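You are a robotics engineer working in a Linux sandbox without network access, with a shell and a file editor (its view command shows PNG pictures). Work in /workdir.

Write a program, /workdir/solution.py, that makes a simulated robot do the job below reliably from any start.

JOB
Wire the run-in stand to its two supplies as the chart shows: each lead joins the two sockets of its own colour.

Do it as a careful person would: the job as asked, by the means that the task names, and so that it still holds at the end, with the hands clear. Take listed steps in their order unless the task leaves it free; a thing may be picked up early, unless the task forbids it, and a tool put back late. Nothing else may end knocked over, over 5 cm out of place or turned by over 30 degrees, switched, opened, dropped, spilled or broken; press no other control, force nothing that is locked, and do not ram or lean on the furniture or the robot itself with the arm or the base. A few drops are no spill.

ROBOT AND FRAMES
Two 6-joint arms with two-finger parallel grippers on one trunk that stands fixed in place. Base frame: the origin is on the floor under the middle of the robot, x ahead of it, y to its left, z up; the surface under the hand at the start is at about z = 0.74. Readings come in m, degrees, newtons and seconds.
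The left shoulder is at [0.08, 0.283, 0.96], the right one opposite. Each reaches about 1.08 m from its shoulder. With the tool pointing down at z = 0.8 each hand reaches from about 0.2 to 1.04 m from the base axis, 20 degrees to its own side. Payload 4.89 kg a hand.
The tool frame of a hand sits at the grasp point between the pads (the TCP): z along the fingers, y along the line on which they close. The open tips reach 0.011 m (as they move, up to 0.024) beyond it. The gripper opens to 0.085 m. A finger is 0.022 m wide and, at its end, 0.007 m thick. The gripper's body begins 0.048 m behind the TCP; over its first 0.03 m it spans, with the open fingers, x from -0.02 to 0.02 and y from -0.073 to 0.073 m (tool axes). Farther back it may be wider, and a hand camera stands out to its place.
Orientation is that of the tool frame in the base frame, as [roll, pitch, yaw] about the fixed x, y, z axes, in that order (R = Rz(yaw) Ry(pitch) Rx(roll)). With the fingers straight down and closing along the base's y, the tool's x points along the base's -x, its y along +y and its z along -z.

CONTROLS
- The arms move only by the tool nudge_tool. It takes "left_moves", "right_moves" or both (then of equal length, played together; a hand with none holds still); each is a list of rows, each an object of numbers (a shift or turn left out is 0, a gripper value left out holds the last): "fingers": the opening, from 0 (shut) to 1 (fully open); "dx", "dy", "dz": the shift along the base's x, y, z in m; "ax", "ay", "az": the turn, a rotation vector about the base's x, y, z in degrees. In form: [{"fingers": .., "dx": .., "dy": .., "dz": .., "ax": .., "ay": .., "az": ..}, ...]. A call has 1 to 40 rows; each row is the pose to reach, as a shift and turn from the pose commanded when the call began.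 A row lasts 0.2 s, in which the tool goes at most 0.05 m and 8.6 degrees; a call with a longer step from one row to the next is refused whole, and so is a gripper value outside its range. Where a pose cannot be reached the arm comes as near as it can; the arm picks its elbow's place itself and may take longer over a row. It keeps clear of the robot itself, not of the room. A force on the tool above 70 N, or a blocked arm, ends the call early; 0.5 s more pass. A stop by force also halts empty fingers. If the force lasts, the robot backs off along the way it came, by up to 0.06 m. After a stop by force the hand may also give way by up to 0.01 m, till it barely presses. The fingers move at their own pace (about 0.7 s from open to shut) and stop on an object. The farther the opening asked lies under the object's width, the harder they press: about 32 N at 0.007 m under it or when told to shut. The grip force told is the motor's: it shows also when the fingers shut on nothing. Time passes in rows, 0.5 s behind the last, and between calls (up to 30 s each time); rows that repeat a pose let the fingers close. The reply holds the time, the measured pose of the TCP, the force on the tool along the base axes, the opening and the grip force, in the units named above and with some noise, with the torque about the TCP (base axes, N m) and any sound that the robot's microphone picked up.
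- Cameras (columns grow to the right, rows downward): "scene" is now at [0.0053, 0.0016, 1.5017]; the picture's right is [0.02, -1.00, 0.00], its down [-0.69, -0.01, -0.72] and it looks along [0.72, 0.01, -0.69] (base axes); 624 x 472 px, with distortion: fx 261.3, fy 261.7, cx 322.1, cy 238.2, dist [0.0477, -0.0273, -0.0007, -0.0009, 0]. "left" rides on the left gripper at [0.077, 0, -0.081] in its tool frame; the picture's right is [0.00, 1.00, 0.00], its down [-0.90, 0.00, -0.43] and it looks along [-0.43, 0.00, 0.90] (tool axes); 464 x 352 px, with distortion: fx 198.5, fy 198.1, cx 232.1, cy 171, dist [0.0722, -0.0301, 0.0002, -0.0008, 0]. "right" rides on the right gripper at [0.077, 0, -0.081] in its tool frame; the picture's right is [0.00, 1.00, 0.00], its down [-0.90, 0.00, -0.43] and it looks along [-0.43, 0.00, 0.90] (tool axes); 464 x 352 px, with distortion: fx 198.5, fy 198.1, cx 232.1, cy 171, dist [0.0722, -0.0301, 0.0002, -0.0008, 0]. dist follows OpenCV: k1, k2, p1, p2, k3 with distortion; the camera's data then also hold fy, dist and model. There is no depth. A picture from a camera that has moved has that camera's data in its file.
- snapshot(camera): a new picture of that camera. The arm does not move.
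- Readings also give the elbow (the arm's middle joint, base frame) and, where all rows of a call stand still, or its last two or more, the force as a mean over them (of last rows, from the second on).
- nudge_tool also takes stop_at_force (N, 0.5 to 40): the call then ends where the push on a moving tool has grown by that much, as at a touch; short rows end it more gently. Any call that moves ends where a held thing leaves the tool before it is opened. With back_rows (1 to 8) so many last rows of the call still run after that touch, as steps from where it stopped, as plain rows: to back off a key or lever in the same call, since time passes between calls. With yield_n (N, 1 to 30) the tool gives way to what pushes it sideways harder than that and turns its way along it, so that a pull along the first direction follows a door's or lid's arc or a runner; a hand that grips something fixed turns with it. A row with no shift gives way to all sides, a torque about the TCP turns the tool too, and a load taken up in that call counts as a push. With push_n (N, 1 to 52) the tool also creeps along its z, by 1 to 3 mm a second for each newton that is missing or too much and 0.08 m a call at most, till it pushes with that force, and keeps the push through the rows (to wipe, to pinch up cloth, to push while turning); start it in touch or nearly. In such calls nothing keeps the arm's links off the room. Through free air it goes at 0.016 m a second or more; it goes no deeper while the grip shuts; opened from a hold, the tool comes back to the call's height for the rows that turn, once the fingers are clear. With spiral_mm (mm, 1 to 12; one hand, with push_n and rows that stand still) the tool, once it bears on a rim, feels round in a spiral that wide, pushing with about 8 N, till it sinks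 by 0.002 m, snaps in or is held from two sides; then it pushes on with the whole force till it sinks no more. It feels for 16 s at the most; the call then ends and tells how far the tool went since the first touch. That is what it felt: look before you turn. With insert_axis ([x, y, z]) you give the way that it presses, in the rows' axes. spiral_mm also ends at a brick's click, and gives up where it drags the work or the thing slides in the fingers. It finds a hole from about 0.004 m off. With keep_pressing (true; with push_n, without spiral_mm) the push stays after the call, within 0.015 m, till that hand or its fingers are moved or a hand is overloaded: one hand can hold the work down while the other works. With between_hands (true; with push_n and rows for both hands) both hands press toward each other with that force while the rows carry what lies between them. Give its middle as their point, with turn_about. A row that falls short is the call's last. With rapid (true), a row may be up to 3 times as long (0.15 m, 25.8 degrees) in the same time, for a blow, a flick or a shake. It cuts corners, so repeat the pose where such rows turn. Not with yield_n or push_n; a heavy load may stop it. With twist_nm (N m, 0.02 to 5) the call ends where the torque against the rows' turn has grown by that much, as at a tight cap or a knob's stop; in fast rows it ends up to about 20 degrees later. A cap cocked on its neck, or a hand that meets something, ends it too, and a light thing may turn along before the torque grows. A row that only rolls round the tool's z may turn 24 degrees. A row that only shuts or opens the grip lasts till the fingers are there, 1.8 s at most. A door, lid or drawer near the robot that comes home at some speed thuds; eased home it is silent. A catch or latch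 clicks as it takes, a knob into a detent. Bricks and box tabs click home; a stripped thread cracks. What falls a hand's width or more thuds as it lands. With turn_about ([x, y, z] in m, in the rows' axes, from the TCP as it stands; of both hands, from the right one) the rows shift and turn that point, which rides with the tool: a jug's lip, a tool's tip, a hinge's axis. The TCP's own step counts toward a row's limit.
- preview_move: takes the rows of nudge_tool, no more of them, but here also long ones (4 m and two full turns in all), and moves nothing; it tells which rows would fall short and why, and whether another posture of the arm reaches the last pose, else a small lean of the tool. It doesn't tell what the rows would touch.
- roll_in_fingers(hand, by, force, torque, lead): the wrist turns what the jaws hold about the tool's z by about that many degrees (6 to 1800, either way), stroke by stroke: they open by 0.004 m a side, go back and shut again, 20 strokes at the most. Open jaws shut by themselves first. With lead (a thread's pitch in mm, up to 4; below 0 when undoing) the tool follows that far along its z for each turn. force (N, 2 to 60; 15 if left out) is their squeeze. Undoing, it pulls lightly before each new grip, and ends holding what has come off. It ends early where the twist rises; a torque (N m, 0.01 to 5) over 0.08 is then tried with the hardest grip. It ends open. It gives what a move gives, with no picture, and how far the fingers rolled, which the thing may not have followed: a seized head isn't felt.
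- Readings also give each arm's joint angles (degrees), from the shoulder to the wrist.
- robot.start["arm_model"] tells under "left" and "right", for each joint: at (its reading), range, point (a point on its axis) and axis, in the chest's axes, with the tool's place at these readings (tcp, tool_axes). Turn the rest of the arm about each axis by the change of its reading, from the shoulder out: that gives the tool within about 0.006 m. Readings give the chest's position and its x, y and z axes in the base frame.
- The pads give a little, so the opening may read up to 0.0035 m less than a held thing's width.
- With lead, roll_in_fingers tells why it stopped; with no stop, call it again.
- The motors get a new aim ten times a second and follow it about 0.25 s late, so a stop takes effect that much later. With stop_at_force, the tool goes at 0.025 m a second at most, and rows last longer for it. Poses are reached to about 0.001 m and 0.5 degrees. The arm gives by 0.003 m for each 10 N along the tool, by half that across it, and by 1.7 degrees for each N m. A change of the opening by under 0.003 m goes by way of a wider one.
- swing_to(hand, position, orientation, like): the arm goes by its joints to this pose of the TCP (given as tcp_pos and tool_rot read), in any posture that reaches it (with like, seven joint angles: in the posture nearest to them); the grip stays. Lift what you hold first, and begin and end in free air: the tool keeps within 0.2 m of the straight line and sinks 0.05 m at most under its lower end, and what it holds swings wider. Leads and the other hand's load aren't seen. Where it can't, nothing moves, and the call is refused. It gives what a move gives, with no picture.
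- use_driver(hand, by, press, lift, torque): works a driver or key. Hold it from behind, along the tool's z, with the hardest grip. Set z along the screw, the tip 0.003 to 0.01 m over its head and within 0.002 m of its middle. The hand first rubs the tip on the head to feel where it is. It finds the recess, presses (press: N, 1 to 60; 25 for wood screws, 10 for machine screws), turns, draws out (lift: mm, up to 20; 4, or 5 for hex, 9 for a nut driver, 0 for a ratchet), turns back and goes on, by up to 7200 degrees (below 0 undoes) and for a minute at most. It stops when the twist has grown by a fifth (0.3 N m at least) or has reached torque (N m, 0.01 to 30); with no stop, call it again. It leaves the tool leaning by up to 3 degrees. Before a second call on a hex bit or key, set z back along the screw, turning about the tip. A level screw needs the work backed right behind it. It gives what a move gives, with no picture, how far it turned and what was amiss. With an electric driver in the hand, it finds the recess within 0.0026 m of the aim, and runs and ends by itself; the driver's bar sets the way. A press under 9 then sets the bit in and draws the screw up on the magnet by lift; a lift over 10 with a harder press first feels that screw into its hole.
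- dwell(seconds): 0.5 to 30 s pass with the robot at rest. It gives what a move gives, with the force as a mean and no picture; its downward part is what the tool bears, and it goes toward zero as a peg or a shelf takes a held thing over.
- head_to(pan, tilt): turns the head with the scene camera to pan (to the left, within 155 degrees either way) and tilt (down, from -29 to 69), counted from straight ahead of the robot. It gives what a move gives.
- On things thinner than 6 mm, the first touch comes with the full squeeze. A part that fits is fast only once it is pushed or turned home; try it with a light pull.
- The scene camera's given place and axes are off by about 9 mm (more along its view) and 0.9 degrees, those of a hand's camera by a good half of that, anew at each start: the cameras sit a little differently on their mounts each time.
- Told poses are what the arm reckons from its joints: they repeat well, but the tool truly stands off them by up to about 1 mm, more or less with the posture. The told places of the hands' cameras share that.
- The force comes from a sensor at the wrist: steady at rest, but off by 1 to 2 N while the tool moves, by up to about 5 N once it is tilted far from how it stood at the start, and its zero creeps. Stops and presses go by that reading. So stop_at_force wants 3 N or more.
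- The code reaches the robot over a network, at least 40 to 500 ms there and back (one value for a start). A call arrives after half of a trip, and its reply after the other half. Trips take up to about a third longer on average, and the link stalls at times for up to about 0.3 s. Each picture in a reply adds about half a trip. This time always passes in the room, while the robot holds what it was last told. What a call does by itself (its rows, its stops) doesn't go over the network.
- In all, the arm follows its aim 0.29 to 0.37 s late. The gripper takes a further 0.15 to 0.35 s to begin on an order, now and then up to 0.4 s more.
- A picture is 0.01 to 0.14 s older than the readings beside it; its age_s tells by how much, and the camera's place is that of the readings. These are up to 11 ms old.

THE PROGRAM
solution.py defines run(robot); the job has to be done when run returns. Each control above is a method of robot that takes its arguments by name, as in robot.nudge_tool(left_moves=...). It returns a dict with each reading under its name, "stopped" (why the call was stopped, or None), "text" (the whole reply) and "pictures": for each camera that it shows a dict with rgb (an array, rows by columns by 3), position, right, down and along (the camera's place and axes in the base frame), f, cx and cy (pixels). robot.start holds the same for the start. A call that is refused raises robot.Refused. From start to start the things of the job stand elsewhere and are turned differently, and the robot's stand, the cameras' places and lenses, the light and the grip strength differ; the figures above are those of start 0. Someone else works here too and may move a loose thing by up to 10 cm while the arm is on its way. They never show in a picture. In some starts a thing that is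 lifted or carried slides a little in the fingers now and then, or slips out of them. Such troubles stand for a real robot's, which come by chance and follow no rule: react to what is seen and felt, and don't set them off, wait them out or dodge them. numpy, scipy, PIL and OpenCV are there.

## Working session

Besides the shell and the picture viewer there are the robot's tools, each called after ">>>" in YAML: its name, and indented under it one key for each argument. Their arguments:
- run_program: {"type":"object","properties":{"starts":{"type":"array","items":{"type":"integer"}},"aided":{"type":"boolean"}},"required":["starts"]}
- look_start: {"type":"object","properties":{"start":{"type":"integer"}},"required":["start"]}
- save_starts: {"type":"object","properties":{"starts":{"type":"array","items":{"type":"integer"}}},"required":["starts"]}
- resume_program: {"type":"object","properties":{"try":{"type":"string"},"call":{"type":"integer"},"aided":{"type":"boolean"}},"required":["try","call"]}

Start 0 reads:
clock: 0.0
left_tcp_pos: [0.6848, 0.3737, 1.0153]
left_tool_rot: [180.0, 0.0, 179.9]
left_contact_force: [0.0, 0.0, 0.0]
left_wrist_torque: [0.0, 0.0, 0.0]
left_finger_gap: 0.0852
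left_gripper_force: 0.0
left_joint angles: [-8.1, 18.4, 0.0, 87.3, 105.7, 90.0, -8.2]
left_elbow: [0.1941, 0.4318, 1.3631]
right_tcp_pos: [0.637, -0.2873, 1.1008]
right_tool_rot: [-180.0, 0.0, -180.0]
right_contact_force: [0.0, 0.0, 0.0]
right_wrist_torque: [0.0, 0.0, 0.0]
right_finger_gap: 0.0852
right_gripper_force: 0.1
right_joint angles: [-0.1, 11.7, 0.0, 83.2, 94.9, 90.0, -0.1]
right_elbow: [0.146, -0.413, 1.376]
chest position: [0.0001, -0.0, 0.9601]
chest axes: [[1.0, -0.0002, 0.0], [0.0002, 1.0, 0.0], [0.0, 0.0, 1.0]]
head pan, tilt: [1.0, 43.9]
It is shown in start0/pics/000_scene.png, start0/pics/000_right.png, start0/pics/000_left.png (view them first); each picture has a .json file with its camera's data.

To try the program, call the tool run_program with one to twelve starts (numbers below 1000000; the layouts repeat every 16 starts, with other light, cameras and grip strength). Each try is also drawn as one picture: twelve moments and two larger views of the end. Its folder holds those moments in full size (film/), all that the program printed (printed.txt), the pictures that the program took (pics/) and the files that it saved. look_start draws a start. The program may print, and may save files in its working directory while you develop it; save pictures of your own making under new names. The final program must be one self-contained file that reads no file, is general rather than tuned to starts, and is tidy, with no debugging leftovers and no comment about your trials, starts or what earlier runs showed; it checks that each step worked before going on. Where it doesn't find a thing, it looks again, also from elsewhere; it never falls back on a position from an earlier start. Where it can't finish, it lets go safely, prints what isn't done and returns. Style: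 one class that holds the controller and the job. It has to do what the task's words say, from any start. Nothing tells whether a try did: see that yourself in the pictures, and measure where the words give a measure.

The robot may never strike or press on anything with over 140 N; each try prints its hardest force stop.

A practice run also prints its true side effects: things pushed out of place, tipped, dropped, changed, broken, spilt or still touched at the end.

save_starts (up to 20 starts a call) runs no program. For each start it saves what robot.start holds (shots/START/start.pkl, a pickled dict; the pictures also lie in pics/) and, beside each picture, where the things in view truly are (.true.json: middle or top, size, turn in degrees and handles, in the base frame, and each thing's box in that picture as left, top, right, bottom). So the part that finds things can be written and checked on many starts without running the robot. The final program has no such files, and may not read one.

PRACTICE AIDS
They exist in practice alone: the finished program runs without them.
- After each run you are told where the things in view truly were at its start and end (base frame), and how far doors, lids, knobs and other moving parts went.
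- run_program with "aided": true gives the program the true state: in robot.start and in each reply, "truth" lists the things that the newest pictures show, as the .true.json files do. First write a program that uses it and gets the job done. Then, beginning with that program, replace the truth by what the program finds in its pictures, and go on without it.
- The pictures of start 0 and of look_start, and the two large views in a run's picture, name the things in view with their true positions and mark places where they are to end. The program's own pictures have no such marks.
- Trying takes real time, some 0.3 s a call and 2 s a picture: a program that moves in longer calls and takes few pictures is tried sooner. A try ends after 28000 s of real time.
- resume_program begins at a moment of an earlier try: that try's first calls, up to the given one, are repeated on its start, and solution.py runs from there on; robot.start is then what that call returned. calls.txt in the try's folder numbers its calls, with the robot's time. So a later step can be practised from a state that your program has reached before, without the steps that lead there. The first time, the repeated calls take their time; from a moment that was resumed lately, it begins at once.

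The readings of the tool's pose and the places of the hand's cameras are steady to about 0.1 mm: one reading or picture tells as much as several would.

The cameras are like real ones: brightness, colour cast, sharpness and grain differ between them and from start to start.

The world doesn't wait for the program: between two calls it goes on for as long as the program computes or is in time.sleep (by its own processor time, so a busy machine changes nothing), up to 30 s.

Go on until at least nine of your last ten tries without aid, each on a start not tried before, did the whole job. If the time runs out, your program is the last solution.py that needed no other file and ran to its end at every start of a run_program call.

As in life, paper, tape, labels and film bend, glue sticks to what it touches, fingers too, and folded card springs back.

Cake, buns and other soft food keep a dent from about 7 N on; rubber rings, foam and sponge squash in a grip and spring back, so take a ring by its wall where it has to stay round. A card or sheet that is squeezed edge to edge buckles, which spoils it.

```bash
cd /workdir; ls -laR . | head -50; cat start0/pics/*.json; nproc; free -g; python3 -V; pip list 2>/dev/null
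```

```text
.:
total 16
drwxr-xr-x  4 agent agent 4096 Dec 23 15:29 .
drwxr-xr-x 22 root  root  4096 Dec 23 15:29 ..
drwxr-xr-x  2 agent agent 4096 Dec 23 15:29 pics
drwxr-xr-x  3 agent agent 4096 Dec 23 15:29 start0

./pics:
total 8
drwxr-xr-x 2 agent agent 4096 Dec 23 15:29 .
drwxr-xr-x 4 agent agent 4096 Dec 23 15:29 ..

./start0:
total 12
drwxr-xr-x 3 agent agent 4096 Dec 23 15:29 .
drwxr-xr-x 4 agent agent 4096 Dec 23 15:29 ..
drwxr-xr-x 2 agent agent 4096 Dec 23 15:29 pics

./start0/pics:
total 848
drwxr-xr-x 2 agent agent   4096 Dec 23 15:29 .
drwxr-xr-x 3 agent agent   4096 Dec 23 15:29 ..
-rw-r--r-- 1 agent agent    273 Jan  1  1970 000_left.json
-rw-r--r-- 1 agent agent 239200 Jan  1  1970 000_left.png
-rw-r--r-- 1 agent agent    275 Jan  1  1970 000_right.json
-rw-r--r-- 1 agent agent 209817 Jan  1  1970 000_right.png
-rw-r--r-- 1 agent agent    278 Jan  1  1970 000_scene.json
-rw-r--r-- 1 agent agent 390982 Jan  1  1970 000_scene.png
{"position": [0.6082, 0.3737, 1.096], "right": [0.0013, 1.0, 0.0012], "down": [0.9018, -0.0017, 0.4319], "along": [0.4319, 0.0005, -0.9019], "f": 198.5, "cx": 232.1, "cy": 171.0, "fy": 198.1, "dist": [0.0722, -0.0301, 0.0002, -0.0008, 0], "model": "radial", "age_s": 0.096}{"position": [0.5611, -0.2879, 1.1816], "right": [0.0012, 1.0, 0.0012], "down": [0.9021, -0.0016, 0.4314], "along": [0.4314, 0.0006, -0.9021], "f": 198.5, "cx": 232.1, "cy": 171.0, "fy": 198.1, "dist": [0.0722, -0.0301, 0.0002, -0.0008, 0], "model": "radial", "age_s": 0.072}{"position": [0.0053, 0.0016, 1.5017], "right": [0.0175, -0.9998, 0.0], "down": [-0.6935, -0.0122, -0.7203], "along": [0.7202, 0.0126, -0.6936], "f": 261.3, "cx": 322.1, "cy": 238.2, "fy": 261.7, "dist": [0.0477, -0.0273, -0.0007, -0.0009, 0], "model": "radial", "age_s": 0.095}2
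               total        used        free      shared  buff/cache   available
Mem:               3           0           3           0           0           3
Swap:              0           0           0
Python 3.13.15
```

View /workdir/start0/pics/000_scene.png

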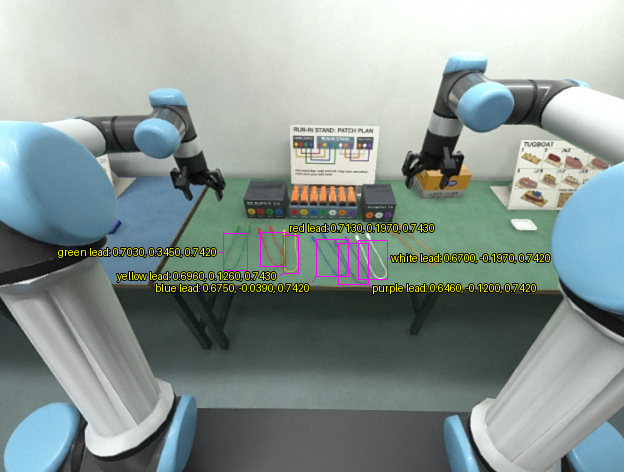

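View /workdir/start0/pics/000_left.png

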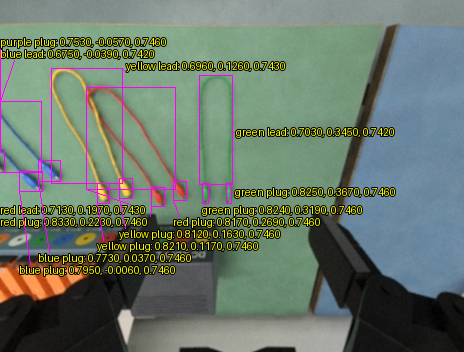

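View /workdir/start0/pics/000_right.png

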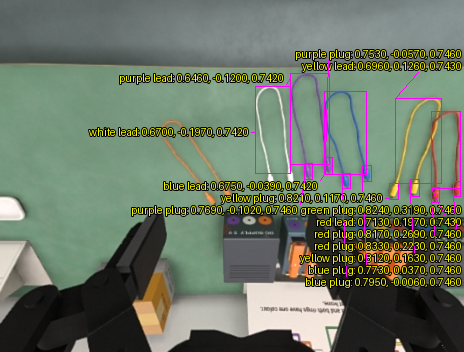

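>>> save_starts:
  starts: [0,1,2,3,4,5,6,7,8,9,10,11,12,13,14,15]

```text
shots/0: start.pkl, pics/000_scene.true.json, pics/000_right.true.json, pics/000_left.true.json
shots/1: start.pkl, pics/000_scene.true.json, pics/000_right.true.json, pics/000_left.true.json
shots/2: start.pkl, pics/000_scene.true.json, pics/000_right.true.json, pics/000_left.true.json
shots/3: start.pkl, pics/000_scene.true.json, pics/000_right.true.json, pics/000_left.true.json
shots/4: start.pkl, pics/000_scene.true.json, pics/000_right.true.json, pics/000_left.true.json
shots/5: start.pkl, pics/000_scene.true.json, pics/000_right.true.json, pics/000_left.true.json
shots/6: start.pkl, pics/000_scene.true.json, pics/000_right.true.json, pics/000_left.true.json
shots/7: start.pkl, pics/000_scene.true.json, pics/000_right.true.json, pics/000_left.true.json
shots/8: start.pkl, pics/000_scene.true.json, pics/000_right.true.json, pics/000_left.true.json
shots/9: start.pkl, pics/000_scene.true.json, pics/000_right.true.json, pics/000_left.true.json
shots/10: start.pkl, pics/000_scene.true.json, pics/000_right.true.json, pics/000_left.true.json
shots/11: start.pkl, pics/000_scene.true.json, pics/000_right.true.json, pics/000_left.true.json
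shots/12: start.pkl, pics/000_scene.true.json, pics/000_right.true.json, pics/000_left.true.json
shots/13: start.pkl, pics/000_scene.true.json, pics/000_right.true.json, pics/000_left.true.json
shots/14: start.pkl, pics/000_scene.true.json, pics/000_right.true.json, pics/000_left.true.json
shots/15: start.pkl, pics/000_scene.true.json, pics/000_right.true.json, pics/000_left.true.json
```

>>> look_start:
  start: 1

```text
clock: 0.0
left_tcp_pos: [0.6172, 0.2911, 1.1152]
left_tool_rot: [-180.0, 0.0, 179.9]
left_contact_force: [0.0, 0.0, 0.0]
left_wrist_torque: [0.0, 0.0, 0.0]
left_finger_gap: 0.0853
left_gripper_force: 0.2
left_joint angles: [-0.6, 8.7, 0.0, 84.7, 93.4, 90.0, -0.6]
left_elbow: [0.1248, 0.414, 1.3802]
right_tcp_pos: [0.6226, -0.2847, 1.0472]
right_tool_rot: [180.0, -0.1, 180.0]
right_contact_force: [0.0, 0.0, 0.0]
right_wrist_torque: [0.0, 0.0, 0.0]
right_finger_gap: 0.0853
right_gripper_force: 0.1
right_joint angles: [0.2, 11.0, 0.0, 91.9, 102.9, 90.0, 0.2]
right_elbow: [0.141, -0.413, 1.3769]
chest position: [-0.0001, 0.0001, 0.96]
chest axes: [[1.0, -0.0002, 0.0], [0.0002, 1.0, 0.0], [0.0, 0.0, 1.0]]
head pan, tilt: [0.2, 49.2]
pictures: runs/002_start1/pics/000_scene.png, runs/002_start1/pics/000_right.png, runs/002_start1/pics/000_left.png
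```

```bash
cd /workdir; ls -R shots/0; python3 -c "
import json,pickle
for c in ['scene','left','right']:
    d=json.load(open(f'shots/0/pics/000_{c}.true.json'))
    print(c)
    if isinstance(d,dict):
        for k,v in d.items(): print(k,v)
    else:
        for v in d: print(v)
s=pickle.load(open('shots/0/start.pkl','rb'))
for k,v in s.items():
    if k!='pictures': print(k,':',v)
print({k:{a:(b if a!='rgb' else b.shape) for a,b in v.items()} for k,v in s['pictures'].items()})
"
```

```text
shots/0:
pics
start.pkl

shots/0/pics:
000_left.json
000_left.png
000_left.true.json
000_right.json
000_right.png
000_right.true.json
000_scene.json
000_scene.png
000_scene.true.json
scene
time_s 0.0
things [{'name': 'green lead', 'centre': [0.703, 0.345, 0.742], 'corners': [[0.805, 0.367, 0.746], [0.618, 0.367, 0.742], [0.617, 0.333, 0.742], [0.803, 0.319, 0.746]], 'top_z': 0.746, 'box': [223, 233, 247, 270]}, {'name': 'green plug', 'centre': [0.825, 0.367, 0.746], 'size': [0.012, 0.012, 0.046], 'yaw': -91.0, 'tilt': 90, 'foot_top_z': [0.74, 0.752]}, {'name': 'green plug', 'centre': [0.824, 0.319, 0.746], 'size': [0.012, 0.012, 0.046], 'yaw': -91.0, 'tilt': 90, 'foot_top_z': [0.74, 0.752]}, {'name': 'red lead', 'centre': [0.713, 0.197, 0.743], 'corners': [[0.813, 0.216, 0.746], [0.798, 0.26, 0.746], [0.63, 0.176, 0.747], [0.643, 0.145, 0.747]], 'top_z': 0.748, 'box': [260, 232, 285, 266]}, {'name': 'red plug', 'centre': [0.817, 0.269, 0.746], 'size': [0.012, 0.012, 0.046], 'yaw': -67.0, 'tilt': 90, 'foot_top_z': [0.74, 0.752]}, {'name': 'red plug', 'centre': [0.833, 0.223, 0.746], 'size': [0.012, 0.012, 0.046], 'yaw': -71.0, 'tilt': 90, 'foot_top_z': [0.74, 0.752]}, {'name': 'yellow lead', 'centre': [0.696, 0.126, 0.743], 'corners': [[0.8, 0.116, 0.746], [0.792, 0.159, 0.746],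 [0.608, 0.133, 0.742], [0.618, 0.098, 0.742]], 'top_z': 0.746, 'box': [283, 235, 298, 273]}, {'name': 'yellow plug', 'centre': [0.812, 0.163, 0.746], 'size': [0.012, 0.012, 0.046], 'yaw': -79.0, 'tilt': 90, 'foot_top_z': [0.74, 0.752]}, {'name': 'yellow plug', 'centre': [0.821, 0.117, 0.746], 'size': [0.012, 0.012, 0.046], 'yaw': -87.0, 'tilt': 90, 'foot_top_z': [0.74, 0.752]}, {'name': 'blue lead', 'centre': [0.675, -0.039, 0.742], 'corners': [[0.776, -0.016, 0.746], [0.755, 0.028, 0.746], [0.59, -0.059, 0.742], [0.608, -0.091, 0.742]], 'top_z': 0.746, 'box': [316, 239, 348, 276]}, {'name': 'blue plug', 'centre': [0.773, 0.037, 0.746], 'size': [0.012, 0.012, 0.046], 'yaw': -64.0, 'tilt': 90, 'foot_top_z': [0.74, 0.752]}, {'name': 'blue plug', 'centre': [0.795, -0.006, 0.746], 'size': [0.012, 0.012, 0.046], 'yaw': -64.0, 'tilt': 90, 'foot_top_z': [0.74, 0.752]}, {'name': 'purple lead', 'centre': [0.646, -0.12, 0.742], 'corners': [[0.75, -0.109, 0.746], [0.734, -0.064, 0.746], [0.56, -0.13, 0.742], [0.57, -0.161, 0.742]], 'top_z': 0.746, 'box': [338, 243, 368, 284]}, {'name': 'purple plug', 'centre': [0.753, -0.057, 0.746], 'size': [0.012, 0.012, 0.046], 'yaw': -71.0, 'tilt': 90, 'foot_top_z': [0.74, 0.752]}, {'name': 'purple plug', 'centre': [0.769, -0.102, 0.746], 'size': [0.012, 0.012, 0.046], 'yaw': -71.0, 'tilt': 90, 'foot_top_z': [0.74, 0.752]}, {'name': 'white lead', 'centre': [0.67, -0.197, 0.742], 'corners': [[0.774, -0.196, 0.746], [0.762, -0.149, 0.746], [0.583, -0.199, 0.742], [0.594, -0.234, 0.742]], 'top_z': 0.746, 'box': [358, 240, 387, 279]}]
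left
time_s 0.0
things [{'name': 'green lead', 'centre': [0.703, 0.345, 0.742], 'corners': [[0.805, 0.367, 0.746], [0.618, 0.367, 0.742], [0.617, 0.333, 0.742], [0.803, 0.319, 0.746]], 'top_z': 0.746, 'box': [199, 75, 232, 184]}, {'name': 'green plug', 'centre': [0.825, 0.367, 0.746], 'size': [0.012, 0.012, 0.046], 'yaw': -91.0, 'tilt': 90, 'foot_top_z': [0.74, 0.752], 'box': [226, 183, 231, 203]}, {'name': 'green plug', 'centre': [0.824, 0.319, 0.746], 'size': [0.012, 0.012, 0.046], 'yaw': -91.0, 'tilt': 90, 'foot_top_z': [0.74, 0.752], 'box': [202, 183, 208, 203]}, {'name': 'red lead', 'centre': [0.713, 0.197, 0.743], 'corners': [[0.813, 0.216, 0.746], [0.798, 0.26, 0.746], [0.63, 0.176, 0.747], [0.643, 0.145, 0.747]], 'top_z': 0.748, 'box': [86, 87, 175, 189]}, {'name': 'red plug', 'centre': [0.817, 0.269, 0.746], 'size': [0.012, 0.012, 0.046], 'yaw': -67.0, 'tilt': 90, 'foot_top_z': [0.74, 0.752], 'box': [173, 181, 186, 200]}, {'name': 'red plug', 'centre': [0.833, 0.223, 0.746], 'size': [0.012, 0.012, 0.046], 'yaw': -71.0, 'tilt': 90, 'foot_top_z': [0.74, 0.752], 'box': [151, 187, 164, 206]}, {'name': 'yellow lead', 'centre': [0.696, 0.126, 0.743], 'corners': [[0.8, 0.116, 0.746], [0.792, 0.159, 0.746], [0.608, 0.133, 0.742], [0.618, 0.098, 0.742]], 'top_z': 0.746, 'box': [51, 68, 122, 183]}, {'name': 'yellow plug', 'centre': [0.812, 0.163, 0.746], 'size': [0.012, 0.012, 0.046], 'yaw': -79.0, 'tilt': 90, 'foot_top_z': [0.74, 0.752], 'box': [119, 178, 132, 198]}, {'name': 'yellow plug', 'centre': [0.821, 0.117, 0.746], 'size': [0.012, 0.012, 0.046], 'yaw': -87.0, 'tilt': 90, 'foot_top_z': [0.74, 0.752], 'box': [97, 183, 109, 203]}, {'name': 'blue lead', 'centre': [0.675, -0.039, 0.742], 'corners': [[0.776, -0.016, 0.746], [0.755, 0.028, 0.746], [0.59, -0.059, 0.742],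 [0.608, -0.091, 0.742]], 'top_z': 0.746, 'box': [-13, 101, 41, 172]}, {'name': 'blue plug', 'centre': [0.773, 0.037, 0.746], 'size': [0.012, 0.012, 0.046], 'yaw': -64.0, 'tilt': 90, 'foot_top_z': [0.74, 0.752], 'box': [38, 160, 60, 181]}, {'name': 'blue plug', 'centre': [0.795, -0.006, 0.746], 'size': [0.012, 0.012, 0.046], 'yaw': -64.0, 'tilt': 90, 'foot_top_z': [0.74, 0.752], 'box': [19, 171, 42, 191]}, {'name': 'purple lead', 'centre': [0.646, -0.12, 0.742], 'corners': [[0.75, -0.109, 0.746], [0.734, -0.064, 0.746], [0.56, -0.13, 0.742], [0.57, -0.161, 0.742]], 'top_z': 0.746}, {'name': 'purple plug', 'centre': [0.753, -0.057, 0.746], 'size': [0.012, 0.012, 0.046], 'yaw': -71.0, 'tilt': 90, 'foot_top_z': [0.74, 0.752], 'box': [-13, 152, 4, 172]}, {'name': 'purple plug', 'centre': [0.769, -0.102, 0.746], 'size': [0.012, 0.012, 0.046], 'yaw': -71.0, 'tilt': 90, 'foot_top_z': [0.74, 0.752]}, {'name': 'white lead', 'centre': [0.67, -0.197, 0.742], 'corners': [[0.774, -0.196, 0.746], [0.762, -0.149, 0.746], [0.583, -0.199, 0.742], [0.594, -0.234, 0.742]], 'top_z': 0.746}]
right
time_s 0.0
things [{'name': 'green lead', 'centre': [0.703, 0.345, 0.742], 'corners': [[0.805, 0.367, 0.746], [0.618, 0.367, 0.742], [0.617, 0.333, 0.742], [0.803, 0.319, 0.746]], 'top_z': 0.746}, {'name': 'green plug', 'centre': [0.825, 0.367, 0.746], 'size': [0.012, 0.012, 0.046], 'yaw': -91.0, 'tilt': 90, 'foot_top_z': [0.74, 0.752]}, {'name': 'green plug', 'centre': [0.824, 0.319, 0.746], 'size': [0.012, 0.012, 0.046], 'yaw': -91.0, 'tilt': 90, 'foot_top_z': [0.74, 0.752], 'box': [469, 186, 476, 200]}, {'name': 'red lead', 'centre': [0.713, 0.197, 0.743], 'corners': [[0.813, 0.216, 0.746], [0.798, 0.26, 0.746], [0.63, 0.176, 0.747], [0.643, 0.145, 0.747]], 'top_z': 0.748, 'box': [431, 111, 460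, 188]}, {'name': 'red plug', 'centre': [0.817, 0.269, 0.746], 'size': [0.012, 0.012, 0.046], 'yaw': -67.0, 'tilt': 90, 'foot_top_z': [0.74, 0.752], 'box': [453, 181, 460, 196]}, {'name': 'red plug', 'centre': [0.833, 0.223, 0.746], 'size': [0.012, 0.012, 0.046], 'yaw': -71.0, 'tilt': 90, 'foot_top_z': [0.74, 0.752], 'box': [431, 187, 439, 202]}, {'name': 'yellow lead', 'centre': [0.696, 0.126, 0.743], 'corners': [[0.8, 0.116, 0.746], [0.792, 0.159, 0.746], [0.608, 0.133, 0.742], [0.618, 0.098, 0.742]], 'top_z': 0.746, 'box': [395, 98, 441, 183]}, {'name': 'yellow plug', 'centre': [0.812, 0.163, 0.746], 'size': [0.012, 0.012, 0.046], 'yaw': -79.0, 'tilt': 90, 'foot_top_z': [0.74, 0.752], 'box': [410, 179, 419, 196]}, {'name': 'yellow plug', 'centre': [0.821, 0.117, 0.746], 'size': [0.012, 0.012, 0.046], 'yaw': -87.0, 'tilt': 90, 'foot_top_z': [0.74, 0.752], 'box': [389, 183, 398, 199]}, {'name': 'blue lead', 'centre': [0.675, -0.039, 0.742], 'corners': [[0.776, -0.016, 0.746], [0.755, 0.028, 0.746], [0.59, -0.059, 0.742], [0.608, -0.091, 0.742]], 'top_z': 0.746, 'box': [324, 91, 366, 174]}, {'name': 'blue plug', 'centre': [0.773, 0.037, 0.746], 'size': [0.012, 0.012, 0.046], 'yaw': -64.0, 'tilt': 90, 'foot_top_z': [0.74, 0.752], 'box': [362, 165, 371, 181]}, {'name': 'blue plug', 'centre': [0.795, -0.006, 0.746], 'size': [0.012, 0.012, 0.046], 'yaw': -64.0, 'tilt': 90, 'foot_top_z': [0.74, 0.752], 'box': [342, 173, 350, 188]}, {'name': 'purple lead', 'centre': [0.646, -0.12, 0.742], 'corners': [[0.75, -0.109, 0.746], [0.734, -0.064, 0.746], [0.56, -0.13, 0.742], [0.57, -0.161, 0.742]], 'top_z': 0.746, 'box': [290, 73, 329, 164]}, {'name': 'purple plug', 'centre': [0.753, -0.057, 0.746], 'size': [0.012, 0.012, 0.046], 'yaw': -71.0, 'tilt': 90, 'foot_top_z': [0.74, 0.752],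 'box': [325, 157, 332, 174]}, {'name': 'purple plug', 'centre': [0.769, -0.102, 0.746], 'size': [0.012, 0.012, 0.046], 'yaw': -71.0, 'tilt': 90, 'foot_top_z': [0.74, 0.752], 'box': [304, 163, 312, 179]}, {'name': 'white lead', 'centre': [0.67, -0.197, 0.742], 'corners': [[0.774, -0.196, 0.746], [0.762, -0.149, 0.746], [0.583, -0.199, 0.742], [0.594, -0.234, 0.742]], 'top_z': 0.746, 'box': [255, 86, 290, 173]}]
stopped : None
text : clock: 0.0
left_tcp_pos: [0.6848, 0.3737, 1.0153]
left_tool_rot: [180.0, 0.0, 179.9]
left_contact_force: [0.0, 0.0, 0.0]
left_wrist_torque: [0.0, 0.0, 0.0]
left_finger_gap: 0.0852
left_gripper_force: 0.0
left_joint angles: [-8.1, 18.4, 0.0, 87.3, 105.7, 90.0, -8.2]
left_elbow: [0.1941, 0.4318, 1.3631]
right_tcp_pos: [0.637, -0.2873, 1.1008]
right_tool_rot: [-180.0, 0.0, -180.0]
right_contact_force: [0.0, 0.0, 0.0]
right_wrist_torque: [0.0, 0.0, 0.0]
right_finger_gap: 0.0852
right_gripper_force: 0.1
right_joint angles: [-0.1, 11.7, 0.0, 83.2, 94.9, 90.0, -0.1]
right_elbow: [0.146, -0.413, 1.376]
chest position: [0.0001, -0.0, 0.9601]
chest axes: [[1.0, -0.0002, 0.0], [0.0002, 1.0, 0.0], [0.0, 0.0, 1.0]]
head pan, tilt: [1.0, 43.9]
clock : 0.0
left_tcp_pos : [0.6848, 0.3737, 1.0153]
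left_tool_rot : [180.0, 0.0, 179.9]
left_contact_force : [0.0, 0.0, 0.0]
left_wrist_torque : [0.0, 0.0, 0.0]
left_finger_gap : 0.0852
left_gripper_force : 0.0
left_joint angles : [-8.1, 18.4, 0.0, 87.3, 105.7, 90.0, -8.2]
left_elbow : [0.1941, 0.4318, 1.3631]
right_tcp_pos : [0.637, -0.2873, 1.1008]
right_tool_rot : [-180.0, 0.0, -180.0]
right_contact_force : [0.0, 0.0, 0.0]
right_wrist_torque : [0.0, 0.0, 0.0]
right_finger_gap : 0.0852
right_gripper_force : 0.1
right_joint angles : [-0.1, 11.7, 0.0, 83.2, 94.9, 90.0, -0.1]
right_elbow : [0.146, -0.413, 1.376]
chest position : [0.0001, -0.0, 0.9601]
chest axes : [[1.0, -0.0002, 0.0], [0.0002, 1.0, 0.0], [0.0, 0.0, 1.0]]
head pan, tilt : [1.0, 43.9]
arm_model : {'left': {'at': [-8.11, 18.42, 0.0, 87.25, 105.72, 89.99, -8.17], 'range': [[-170.0, 170.0], [-95.0, 112.0], [0.0, 0.0], [2.0, 164.0], [-66.0, 273.0], [-170.0, 170.0], [-175.0, 175.0]], 'point': [[0.06, 0.42, 0.0], [0.0795, 0.2834, 0.0], [0.0795, 0.2834, 0.0], [0.1939, 0.432, 0.4032], [0.5676, 0.4853, 0.2974], [0.5855, 0.3596, 0.2974], [0.6846, 0.3737, 0.1974]], 'axis': [[0.0, 0.0, -1.0], [-0.1412, 0.99, 0.0], [0.0, 0.0, 0.0], [-0.1412, 0.99, 0.0], [0.1412, -0.99, 0.0], [0.99, 0.1412, 0.0008], [-0.0008, 0.0, 1.0]], 'slides': [False, False, False, False, False, False, False], 'tcp': [0.6847, 0.3737, 0.0554], 'tool_axes': [[-1.0, 0.0009, -0.0008], [0.0009, 1.0, 0.0], [0.0008, 0.0, -1.0]]}, 'right': {'at': [-0.13, 11.68, 0.0, 83.19, 94.9, 90.0, -0.1], 'range': [[-170.0, 170.0], [-95.0, 112.0], [0.0, 0.0], [2.0, 164.0], [-66.0, 273.0], [-170.0, 170.0], [-175.0, 175.0]], 'point': [[0.06, -0.42, 0.0], [0.0603, -0.282, 0.0], [0.0603, -0.282, 0.0], [0.1461, -0.4132, 0.4162], [0.5367, -0.4141, 0.3829], [0.5369, -0.2871, 0.3829], [0.637, -0.2873, 0.2829]], 'axis': [[0.0, 0.0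, 1.0], [0.0023, 1.0, 0.0], [0.0, 0.0, 0.0], [0.0023, 1.0, 0.0], [-0.0023, -1.0, 0.0], [-1.0, 0.0023, -0.0004], [0.0004, 0.0001, -1.0]], 'slides': [False, False, False, False, False, False, False], 'tcp': [0.637, -0.2873, 0.1409], 'tool_axes': [[-1.0, 0.0006, -0.0004], [0.0006, 1.0, 0.0001], [0.0004, 0.0001, -1.0]]}}
{'scene': {'position': array([0.0053, 0.0016, 1.5017]), 'right': array([ 0.0175, -0.9998,  0.    ]), 'down': array([-0.6935, -0.0122, -0.7203]), 'along': array([ 0.7202,  0.0126, -0.6936]), 'f': 261.3, 'cx': 322.1, 'cy': 238.2, 'fy': 261.7, 'dist': array([ 0.0477, -0.0273, -0.0007, -0.0009,  0.    ]), 'model': 'radial', 'age_s': 0.095, 'rgb': (472, 624, 3)}, 'right': {'position': array([ 0.5611, -0.2879,  1.1816]), 'right': array([0.0012, 1.    , 0.0012]), 'down': array([ 0.9021, -0.0016,  0.4314]), 'along': array([ 4.314e-01,  6.000e-04, -9.021e-01]), 'f': 198.5, 'cx': 232.1, 'cy': 171.0, 'fy': 198.1, 'dist': array([ 0.0722, -0.0301,  0.0002, -0.0008,  0.    ]), 'model': 'radial', 'age_s': 0.072, 'rgb': (352, 464, 3)}, 'left': {'position': array([0.6082, 0.3737, 1.096 ]), 'right': array([0.0013, 1.    , 0.0012]), 'down': array([ 0.9018, -0.0017,  0.4319]), 'along': array([ 4.319e-01,  5.000e-04, -9.019e-01]), 'f': 198.5, 'cx': 232.1, 'cy': 171.0, 'fy': 198.1, 'dist': array([ 0.0722, -0.0301,  0.0002, -0.0008,  0.    ]), 'model': 'radial', 'age_s': 0.096, 'rgb': (352, 464, 3)}}
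```

View /workdir/runs/002_start1/pics/000_scene.png

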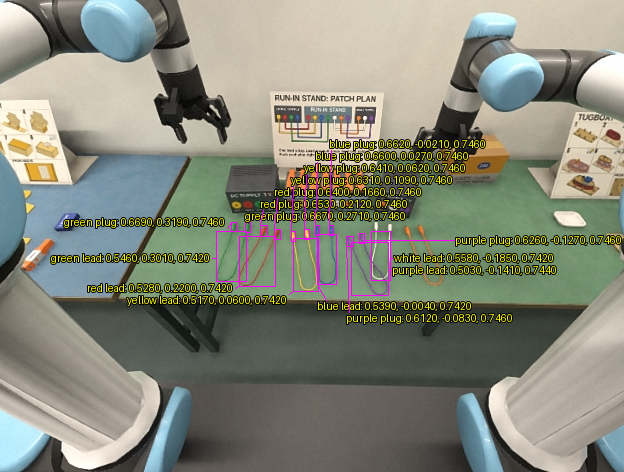

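```bash
cd /workdir; mkdir -p tmp; python3 -c "
import cv2,numpy as np
im=cv2.imread('shots/1/pics/000_scene.png')
c=im[80:310,200:450]
cv2.imwrite('tmp/a.png',cv2.resize(c,None,fx=5,fy=5,interpolation=cv2.INTER_CUBIC))
ims=[]
for i in range(16):
    im=cv2.imread(f'shots/{i}/pics/000_scene.png')[60:340,150:490]
    im=im.copy();cv2.putText(im,str(i),(5,20),0,0.7,(0,0,255),2)
    ims.append(im)
g=np.vstack([np.hstack(ims[i*4:i*4+4]) for i in range(4)])
cv2.imwrite('tmp/b.png',g)
"
python3 -c "
import json
for i in range(16):
    names={}
    for c in ['scene','left','right']:
        d=json.load(open(f'shots/{i}/pics/000_{c}.true.json'))
        for t in d['things']:
            names[(t['name'],tuple(t.get('centre',t.get('top',[]))))]=t
    print(i,[ (k[0],k[1]) for k in names if 'plug' not in k[0]])
"
```

```text
0 [('green lead', (0.703, 0.345, 0.742)), ('red lead', (0.713, 0.197, 0.743)), ('yellow lead', (0.696, 0.126, 0.743)), ('blue lead', (0.675, -0.039, 0.742)), ('purple lead', (0.646, -0.12, 0.742)), ('white lead', (0.67, -0.197, 0.742))]
1 [('green lead', (0.546, 0.301, 0.742)), ('red lead', (0.528, 0.22, 0.742)), ('yellow lead', (0.517, 0.06, 0.742)), ('blue lead', (0.539, -0.004, 0.742)), ('purple lead', (0.503, -0.141, 0.744)), ('white lead', (0.558, -0.185, 0.742))]
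2 [('green lead', (0.522, 0.162, 0.742)), ('red lead', (0.615, 0.201, 0.743)), ('yellow lead', (0.622, 0.03, 0.742)), ('blue lead', (0.612, -0.042, 0.755)), ('purple lead', (0.601, -0.129, 0.742)), ('white lead', (0.524, -0.251, 0.742))]
3 [('green lead', (0.655, 0.24, 0.742)), ('red lead', (0.644, 0.111, 0.742)), ('yellow lead', (0.61, -0.011, 0.743)), ('blue lead', (0.689, 0.034, 0.746)), ('purple lead', (0.678, -0.07, 0.742)), ('white lead', (0.571, -0.204, 0.743))]
4 [('green lead', (0.624, 0.326, 0.742)), ('red lead', (0.607, 0.207, 0.742)), ('yellow lead', (0.616, 0.123, 0.742)), ('blue lead', (0.683, 0.07, 0.742)), ('purple lead', (0.674, -0.002, 0.742)), ('white lead', (0.643, -0.12, 0.742))]
5 [('green lead', (0.685, 0.194, 0.742)), ('red lead', (0.62, 0.055, 0.742)), ('yellow lead', (0.733, 0.003, 0.742)), ('blue lead', (0.666, -0.068, 0.742)), ('purple lead', (0.648, -0.174, 0.744)), ('white lead', (0.658, -0.243, 0.742))]
6 [('green lead', (0.694, 0.322, 0.742)), ('red lead', (0.649, 0.144, 0.744)), ('yellow lead', (0.594, 0.093, 0.744)), ('blue lead', (0.683, -0.06, 0.744)), ('purple lead', (0.607, -0.106, 0.742)), ('white lead', (0.602, -0.233, 0.742))]
7 [('green lead', (0.649, 0.39, 0.742)), ('red lead', (0.607, 0.263, 0.743)), ('yellow lead', (0.628, 0.22, 0.743)), ('blue lead', (0.604, -0.004, 0.742)), ('purple lead', (0.581, -0.05, 0.744)), ('white lead', (0.586, -0.113, 0.742))]
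8 [('green lead', (0.471, 0.31, 0.743)), ('red lead', (0.589, 0.277, 0.742)), ('yellow lead', (0.556, 0.117, 0.742)), ('blue lead', (0.572, 0.018, 0.742)), ('purple lead', (0.563, -0.07, 0.742)), ('white lead', (0.521, -0.248, 0.742))]
9 [('green lead', (0.608, 0.362, 0.743)), ('red lead', (0.703, 0.344, 0.742)), ('yellow lead', (0.688, 0.172, 0.743)), ('blue lead', (0.695, 0.111, 0.743)), ('purple lead', (0.717, -0.044, 0.742)), ('white lead', (0.662, -0.124, 0.744))]
10 [('green lead', (0.619, 0.352, 0.743)), ('red lead', (0.617, 0.281, 0.744)), ('yellow lead', (0.63, 0.119, 0.742)), ('blue lead', (0.547, 0.005, 0.744)), ('purple lead', (0.619, 0.011, 0.746)), ('white lead', (0.566, -0.092, 0.744))]
11 [('green lead', (0.674, 0.159, 0.742)), ('red lead', (0.665, 0.067, 0.742)), ('yellow lead', (0.593, 0.035, 0.745)), ('blue lead', (0.622, -0.069, 0.742)), ('purple lead', (0.619, -0.224, 0.743)), ('white lead', (0.691, -0.245, 0.742))]
12 [('green lead', (0.662, 0.272, 0.742)), ('red lead', (0.591, 0.148, 0.742)), ('yellow lead', (0.62, 0.069, 0.742)), ('blue lead', (0.633, -0.052, 0.742)), ('purple lead', (0.647, -0.161, 0.742)), ('white lead', (0.617, -0.205, 0.744))]
13 [('green lead', (0.59, 0.351, 0.744)), ('red lead', (0.654, 0.319, 0.743)), ('yellow lead', (0.622, 0.071, 0.745)), ('blue lead', (0.682, 0.049, 0.744)), ('purple lead', (0.638, 0.019, 0.744)), ('white lead', (0.622, -0.178, 0.744))]
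14 [('green lead', (0.522, 0.199, 0.741)), ('red lead', (0.656, 0.097, 0.743)), ('yellow lead', (0.662, 0.038, 0.743)), ('blue lead', (0.647, -0.055, 0.742)), ('purple lead', (0.642, -0.192, 0.742)), ('white lead', (0.607, -0.277, 0.742))]
15 [('green lead', (0.63, 0.361, 0.742)), ('red lead', (0.556, 0.266, 0.743)), ('yellow lead', (0.604, 0.192, 0.743)), ('blue lead', (0.644, 0.093, 0.742)), ('purple lead', (0.617, -0.065, 0.742)), ('white lead', (0.574, -0.206, 0.742))]
```

View /workdir/tmp/a.png

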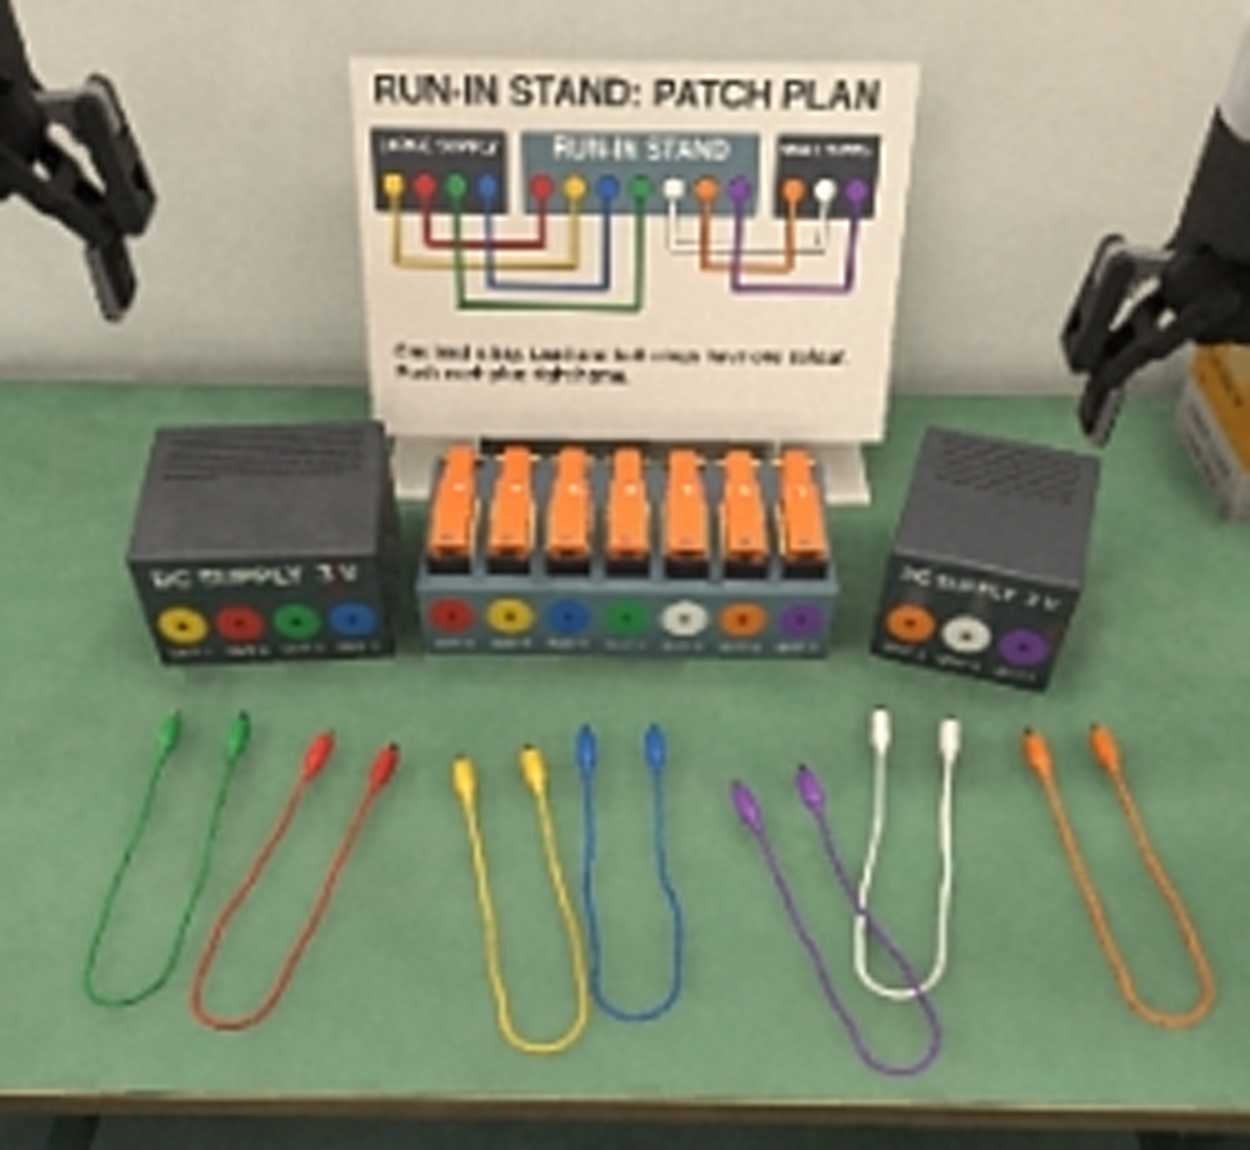

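View /workdir/tmp/b.png

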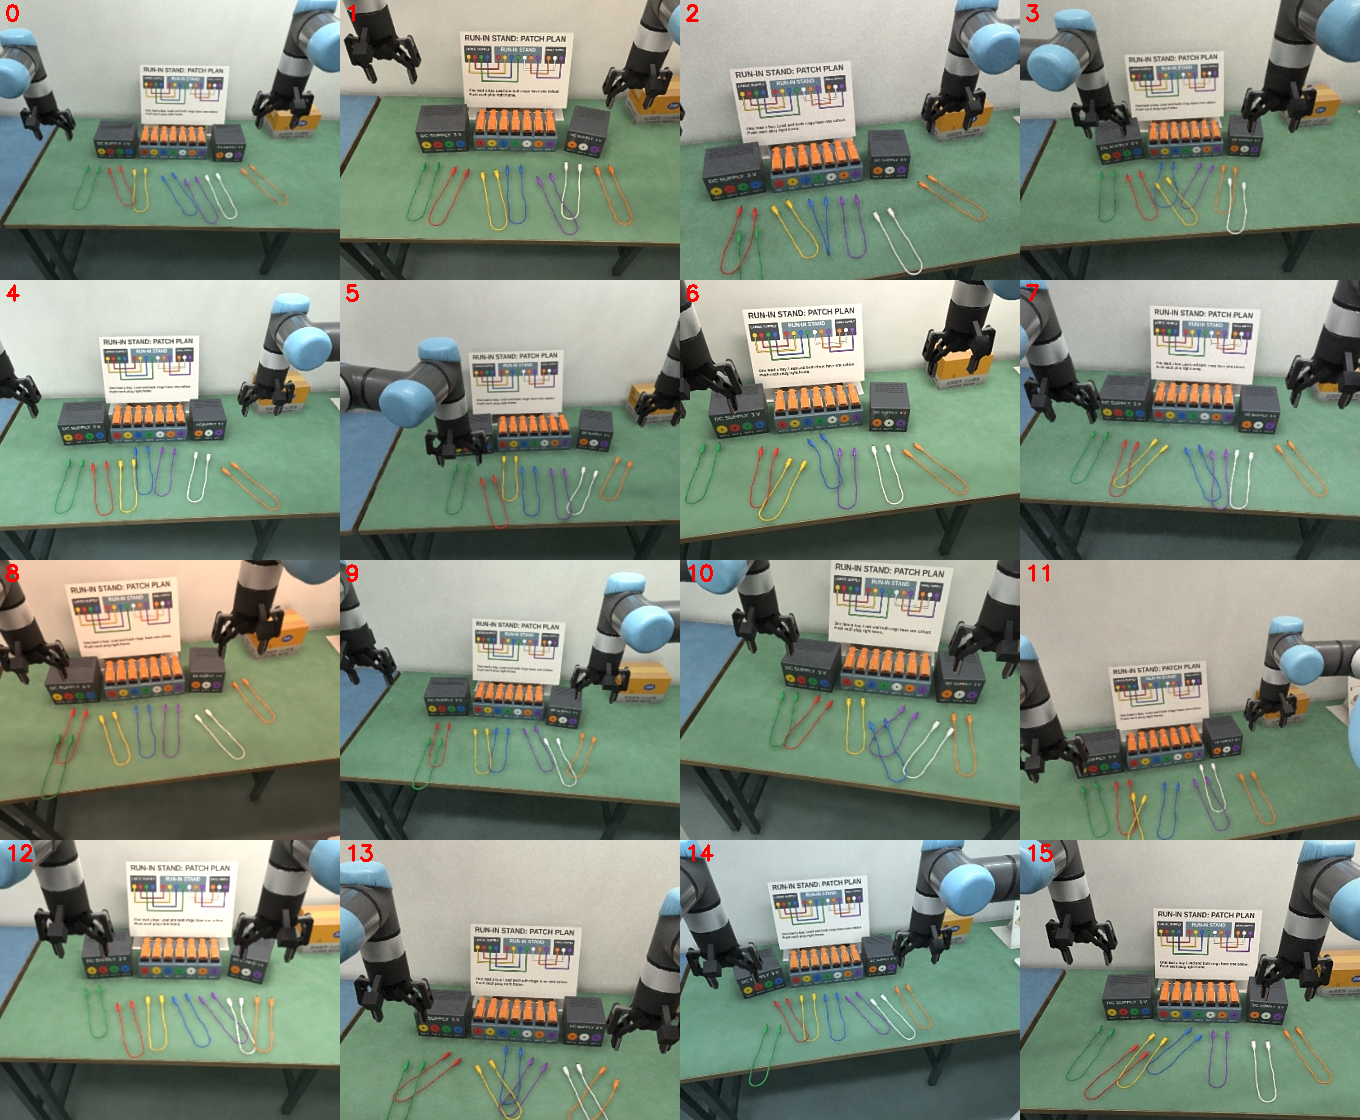

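```bash
cd /workdir; cat > solution.py <<'EOF'
import numpy as np, time, pickle
from scipy.spatial.transform import Rotation as Rot

def toolR(yaw, tilt):
    return Rot.from_euler('z', yaw, degrees=True).as_matrix() @ Rot.from_euler('y', -tilt, degrees=True).as_matrix() @ np.diag([-1.,1,-1])

def run(robot):
    st = robot.start
    cmd = {h:(np.array(st[h+'_tcp_pos']), Rot.from_euler('xyz', st[h+'_tool_rot'], degrees=True).as_matrix()) for h in ('left','right')}
    log=[]
    def move(h, p, R, fingers=None, **kw):
        p0,R0 = cmd[h]
        d=np.array(p)-p0; rv=Rot.from_matrix(R@R0.T).as_rotvec(degrees=True)
        n=int(max(1,np.ceil(np.linalg.norm(d)/0.03),np.ceil(np.linalg.norm(rv)/6)))
        rows=[]
        for i in list(range(1,n+1))+[n,n]:
            s=i/n
            r=dict(dx=d[0]*s,dy=d[1]*s,dz=d[2]*s,ax=rv[0]*s,ay=rv[1]*s,az=rv[2]*s)
            if fingers is not None: r['fingers']=fingers
            rows.append({k:float(v) for k,v in r.items()})
        t=time.time()
        r=robot.nudge_tool(**{h+'_moves':rows},**kw)
        cmd[h]=(np.array(p),R)
        print('----',time.time()-t, list(r['pictures'].keys()), r['stopped'])
        print(r['text'])
        log.append({k:v for k,v in r.items() if k!='pictures'})
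        return r
    def snap(c):
        t=time.time()
        r=robot.snapshot(camera=c)
        print('snap',time.time()-t, list(r.keys()))
        print(r['text'])
        return r
    move('left',[0.62,0.2,0.92],toolR(0,0))
    snap('left')
    move('left',[0.66,0.2,0.84],toolR(0,30))
    snap('left')
    move('left',[0.70,0.2,0.80],toolR(0,30))
    snap('left')
    move('left',[0.70,0.02,0.80],toolR(0,30))
    snap('left')
    move('left',[0.80,0.02,0.95],toolR(0,50))
    snap('left')
    move('left',[0.62,0.12,0.86],toolR(0,0))
    move('left',[0.64,0.11,0.80],toolR(0,0),fingers=0.3)
    snap('left')
    move('left',[0.64,0.11,0.78],toolR(0,25),fingers=0.3)
    snap('left')
    snap('scene')
    print(st.get('truth'))
EOF
```

```text
(no output)
```

>>> run_program:
  starts: [1]
  aided: true

```text
start 1: the program ran to its end; ended at 19 s after 16 calls; force stops 0; side effects: none; picture: runs/003_start1/film.png
truly, at the start (base frame, m): green lead middle [0.546, 0.301, 0.742]; green plug middle [0.669, 0.319, 0.746], turned -93.0 degrees; green plug middle [0.667, 0.271, 0.746], turned -93.0 degrees; red lead middle [0.528, 0.22, 0.742]; red plug middle [0.653, 0.212, 0.746], turned -105.0 degrees; red plug middle [0.64, 0.166, 0.746], turned -105.0 degrees; yellow lead middle [0.517, 0.06, 0.742]; yellow plug middle [0.631, 0.109, 0.746], turned -77.0 degrees; yellow plug middle [0.641, 0.062, 0.746], turned -77.0 degrees; blue lead middle [0.539, -0.004, 0.742]; blue plug middle [0.66, 0.027, 0.746], turned -87.0 degrees; blue plug middle [0.662, -0.021, 0.746], turned -87.0 degrees; purple lead middle [0.503, -0.141, 0.744]; purple plug middle [0.612, -0.083, 0.746], turned -72.0 degrees; purple plug middle [0.626, -0.127,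 0.746], turned -79.0 degrees; white lead middle [0.558, -0.185, 0.742]
truly, at the end (base frame, m): green lead middle [0.546, 0.301, 0.742]; green plug middle [0.667, 0.271, 0.746], turned -93.0 degrees; red lead middle [0.528, 0.22, 0.742]; red plug middle [0.653, 0.212, 0.746], turned -105.0 degrees; red plug middle [0.64, 0.166, 0.746], turned -105.0 degrees; yellow lead middle [0.517, 0.06, 0.742]; yellow plug middle [0.631, 0.109, 0.746], turned -77.0 degrees; yellow plug middle [0.641, 0.062, 0.746], turned -77.0 degrees; blue lead middle [0.539, -0.004, 0.742]; blue plug middle [0.66, 0.027, 0.746], turned -87.0 degrees; blue plug middle [0.662, -0.021, 0.746], turned -87.0 degrees; purple lead middle [0.503, -0.141, 0.744]; purple plug middle [0.612, -0.083, 0.746], turned -72.0 degrees; purple plug middle [0.626, -0.127, 0.746], turned -79.0 degrees; white lead middle [0.558, -0.185, 0.742]; white plug middle [0.682, -0.181, 0.746], turned -97.0 degrees
e': 'green lead', 'centre': [0.546, 0.301, 0.742], 'corners': [[0.648, 0.32, 0.746], [0.462, 0.324, 0.742], [0.463, 0.288, 0.742], [0.646, 0.272, 0.746]], 'top_z': 0.746}, {'name': 'green plug', 'centre': [0.669, 0.319, 0.746], 'size': [0.012, 0.012, 0.046], 'yaw': -93.0, 'tilt': 90, 'foot_top_z': [0.74, 0.752]}, {'name': 'green plug', 'centre': [0.667, 0.271, 0.746], 'size': [0.012, 0.012, 0.046], 'yaw': -93.0, 'tilt': 90, 'foot_top_z': [0.74, 0.752]}, {'name': 'red lead', 'centre': [0.528, 0.22, 0.742], 'corners': [[0.632, 0.217, 0.746], [0.449, 0.256, 0.742], [0.442, 0.223, 0.742], [0.62, 0.171, 0.746]], 'top_z': 0.746}, {'name': 'red plug', 'centre': [0.653, 0.212, 0.746], 'size': [0.012, 0.012, 0.046], 'yaw': -105.0, 'tilt': 90, 'foot_top_z': [0.74, 0.752]}, {'name': 'red plug', 'centre': [0.64, 0.166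, 0.746], 'size': [0.012, 0.012, 0.046], 'yaw': -105.0, 'tilt': 90, 'foot_top_z': [0.74, 0.752]}, {'name': 'yellow lead', 'centre': [0.517, 0.06, 0.742], 'corners': [[0.621, 0.058, 0.746], [0.61, 0.105, 0.746], [0.429, 0.061, 0.742], [0.44, 0.026, 0.742]], 'top_z': 0.746}, {'name': 'yellow plug', 'centre': [0.631, 0.109, 0.746], 'size': [0.012, 0.012, 0.046], 'yaw': -77.0, 'tilt': 90, 'foot_top_z': [0.74, 0.752]}, {'name': 'yellow plug', 'centre': [0.641, 0.062, 0.746], 'size': [0.012, 0.012, 0.046], 'yaw': -77.0, 'tilt': 90, 'foot_top_z': [0.74, 0.752]}, {'name': 'blue lead', 'centre': [0.539, -0.004, 0.742], 'corners': [[0.641, -0.022, 0.746], [0.639, 0.026, 0.746], [0.454, 0.008, 0.742], [0.457, -0.028, 0.742]], 'top_z': 0.746}, {'name': 'blue plug', 'centre': [0.66, 0.027, 0.746], 'size': [0.012, 0.012, 0.046], 'yaw': -87.0, 'tilt': 90, 'foot_top_z': [0.74, 0.752]}, {'name': 'blue plug', 'centre': [0.662, -0.021, 0.746], 'size': [0.012, 0.012, 0.046], 'yaw': -87.0, 'tilt': 90, 'foot_top_z': [0.74, 0.752]}, {'name': 'purple lead', 'centre': [0.503, -0.141, 0.744], 'corners': [[0.606, -0.131, 0.746], [0.592, -0.089, 0.746], [0.417, -0.153, 0.742], [0.427, -0.184, 0.743]], 'top_z': 0.746}, {'name': 'purple plug', 'centre': [0.612, -0.083, 0.746], 'size': [0.012, 0.012, 0.046], 'yaw': -72.0, 'tilt': 90, 'foot_top_z': [0.74, 0.752]}, {'name': 'purple plug', 'centre': [0.626, -0.127, 0.746], 'size': [0.012, 0.012, 0.046], 'yaw': -79.0, 'tilt': 90, 'foot_top_z': [0.74, 0.752]}, {'name': 'white lead', 'centre': [0.558, -0.185, 0.742], 'corners': [[0.661, -0.179, 0.746], [0.477, -0.151, 0.742], [0.474, -0.187, 0.742], [0.654, -0.225, 0.746]], 'top_z': 0.746}]
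```

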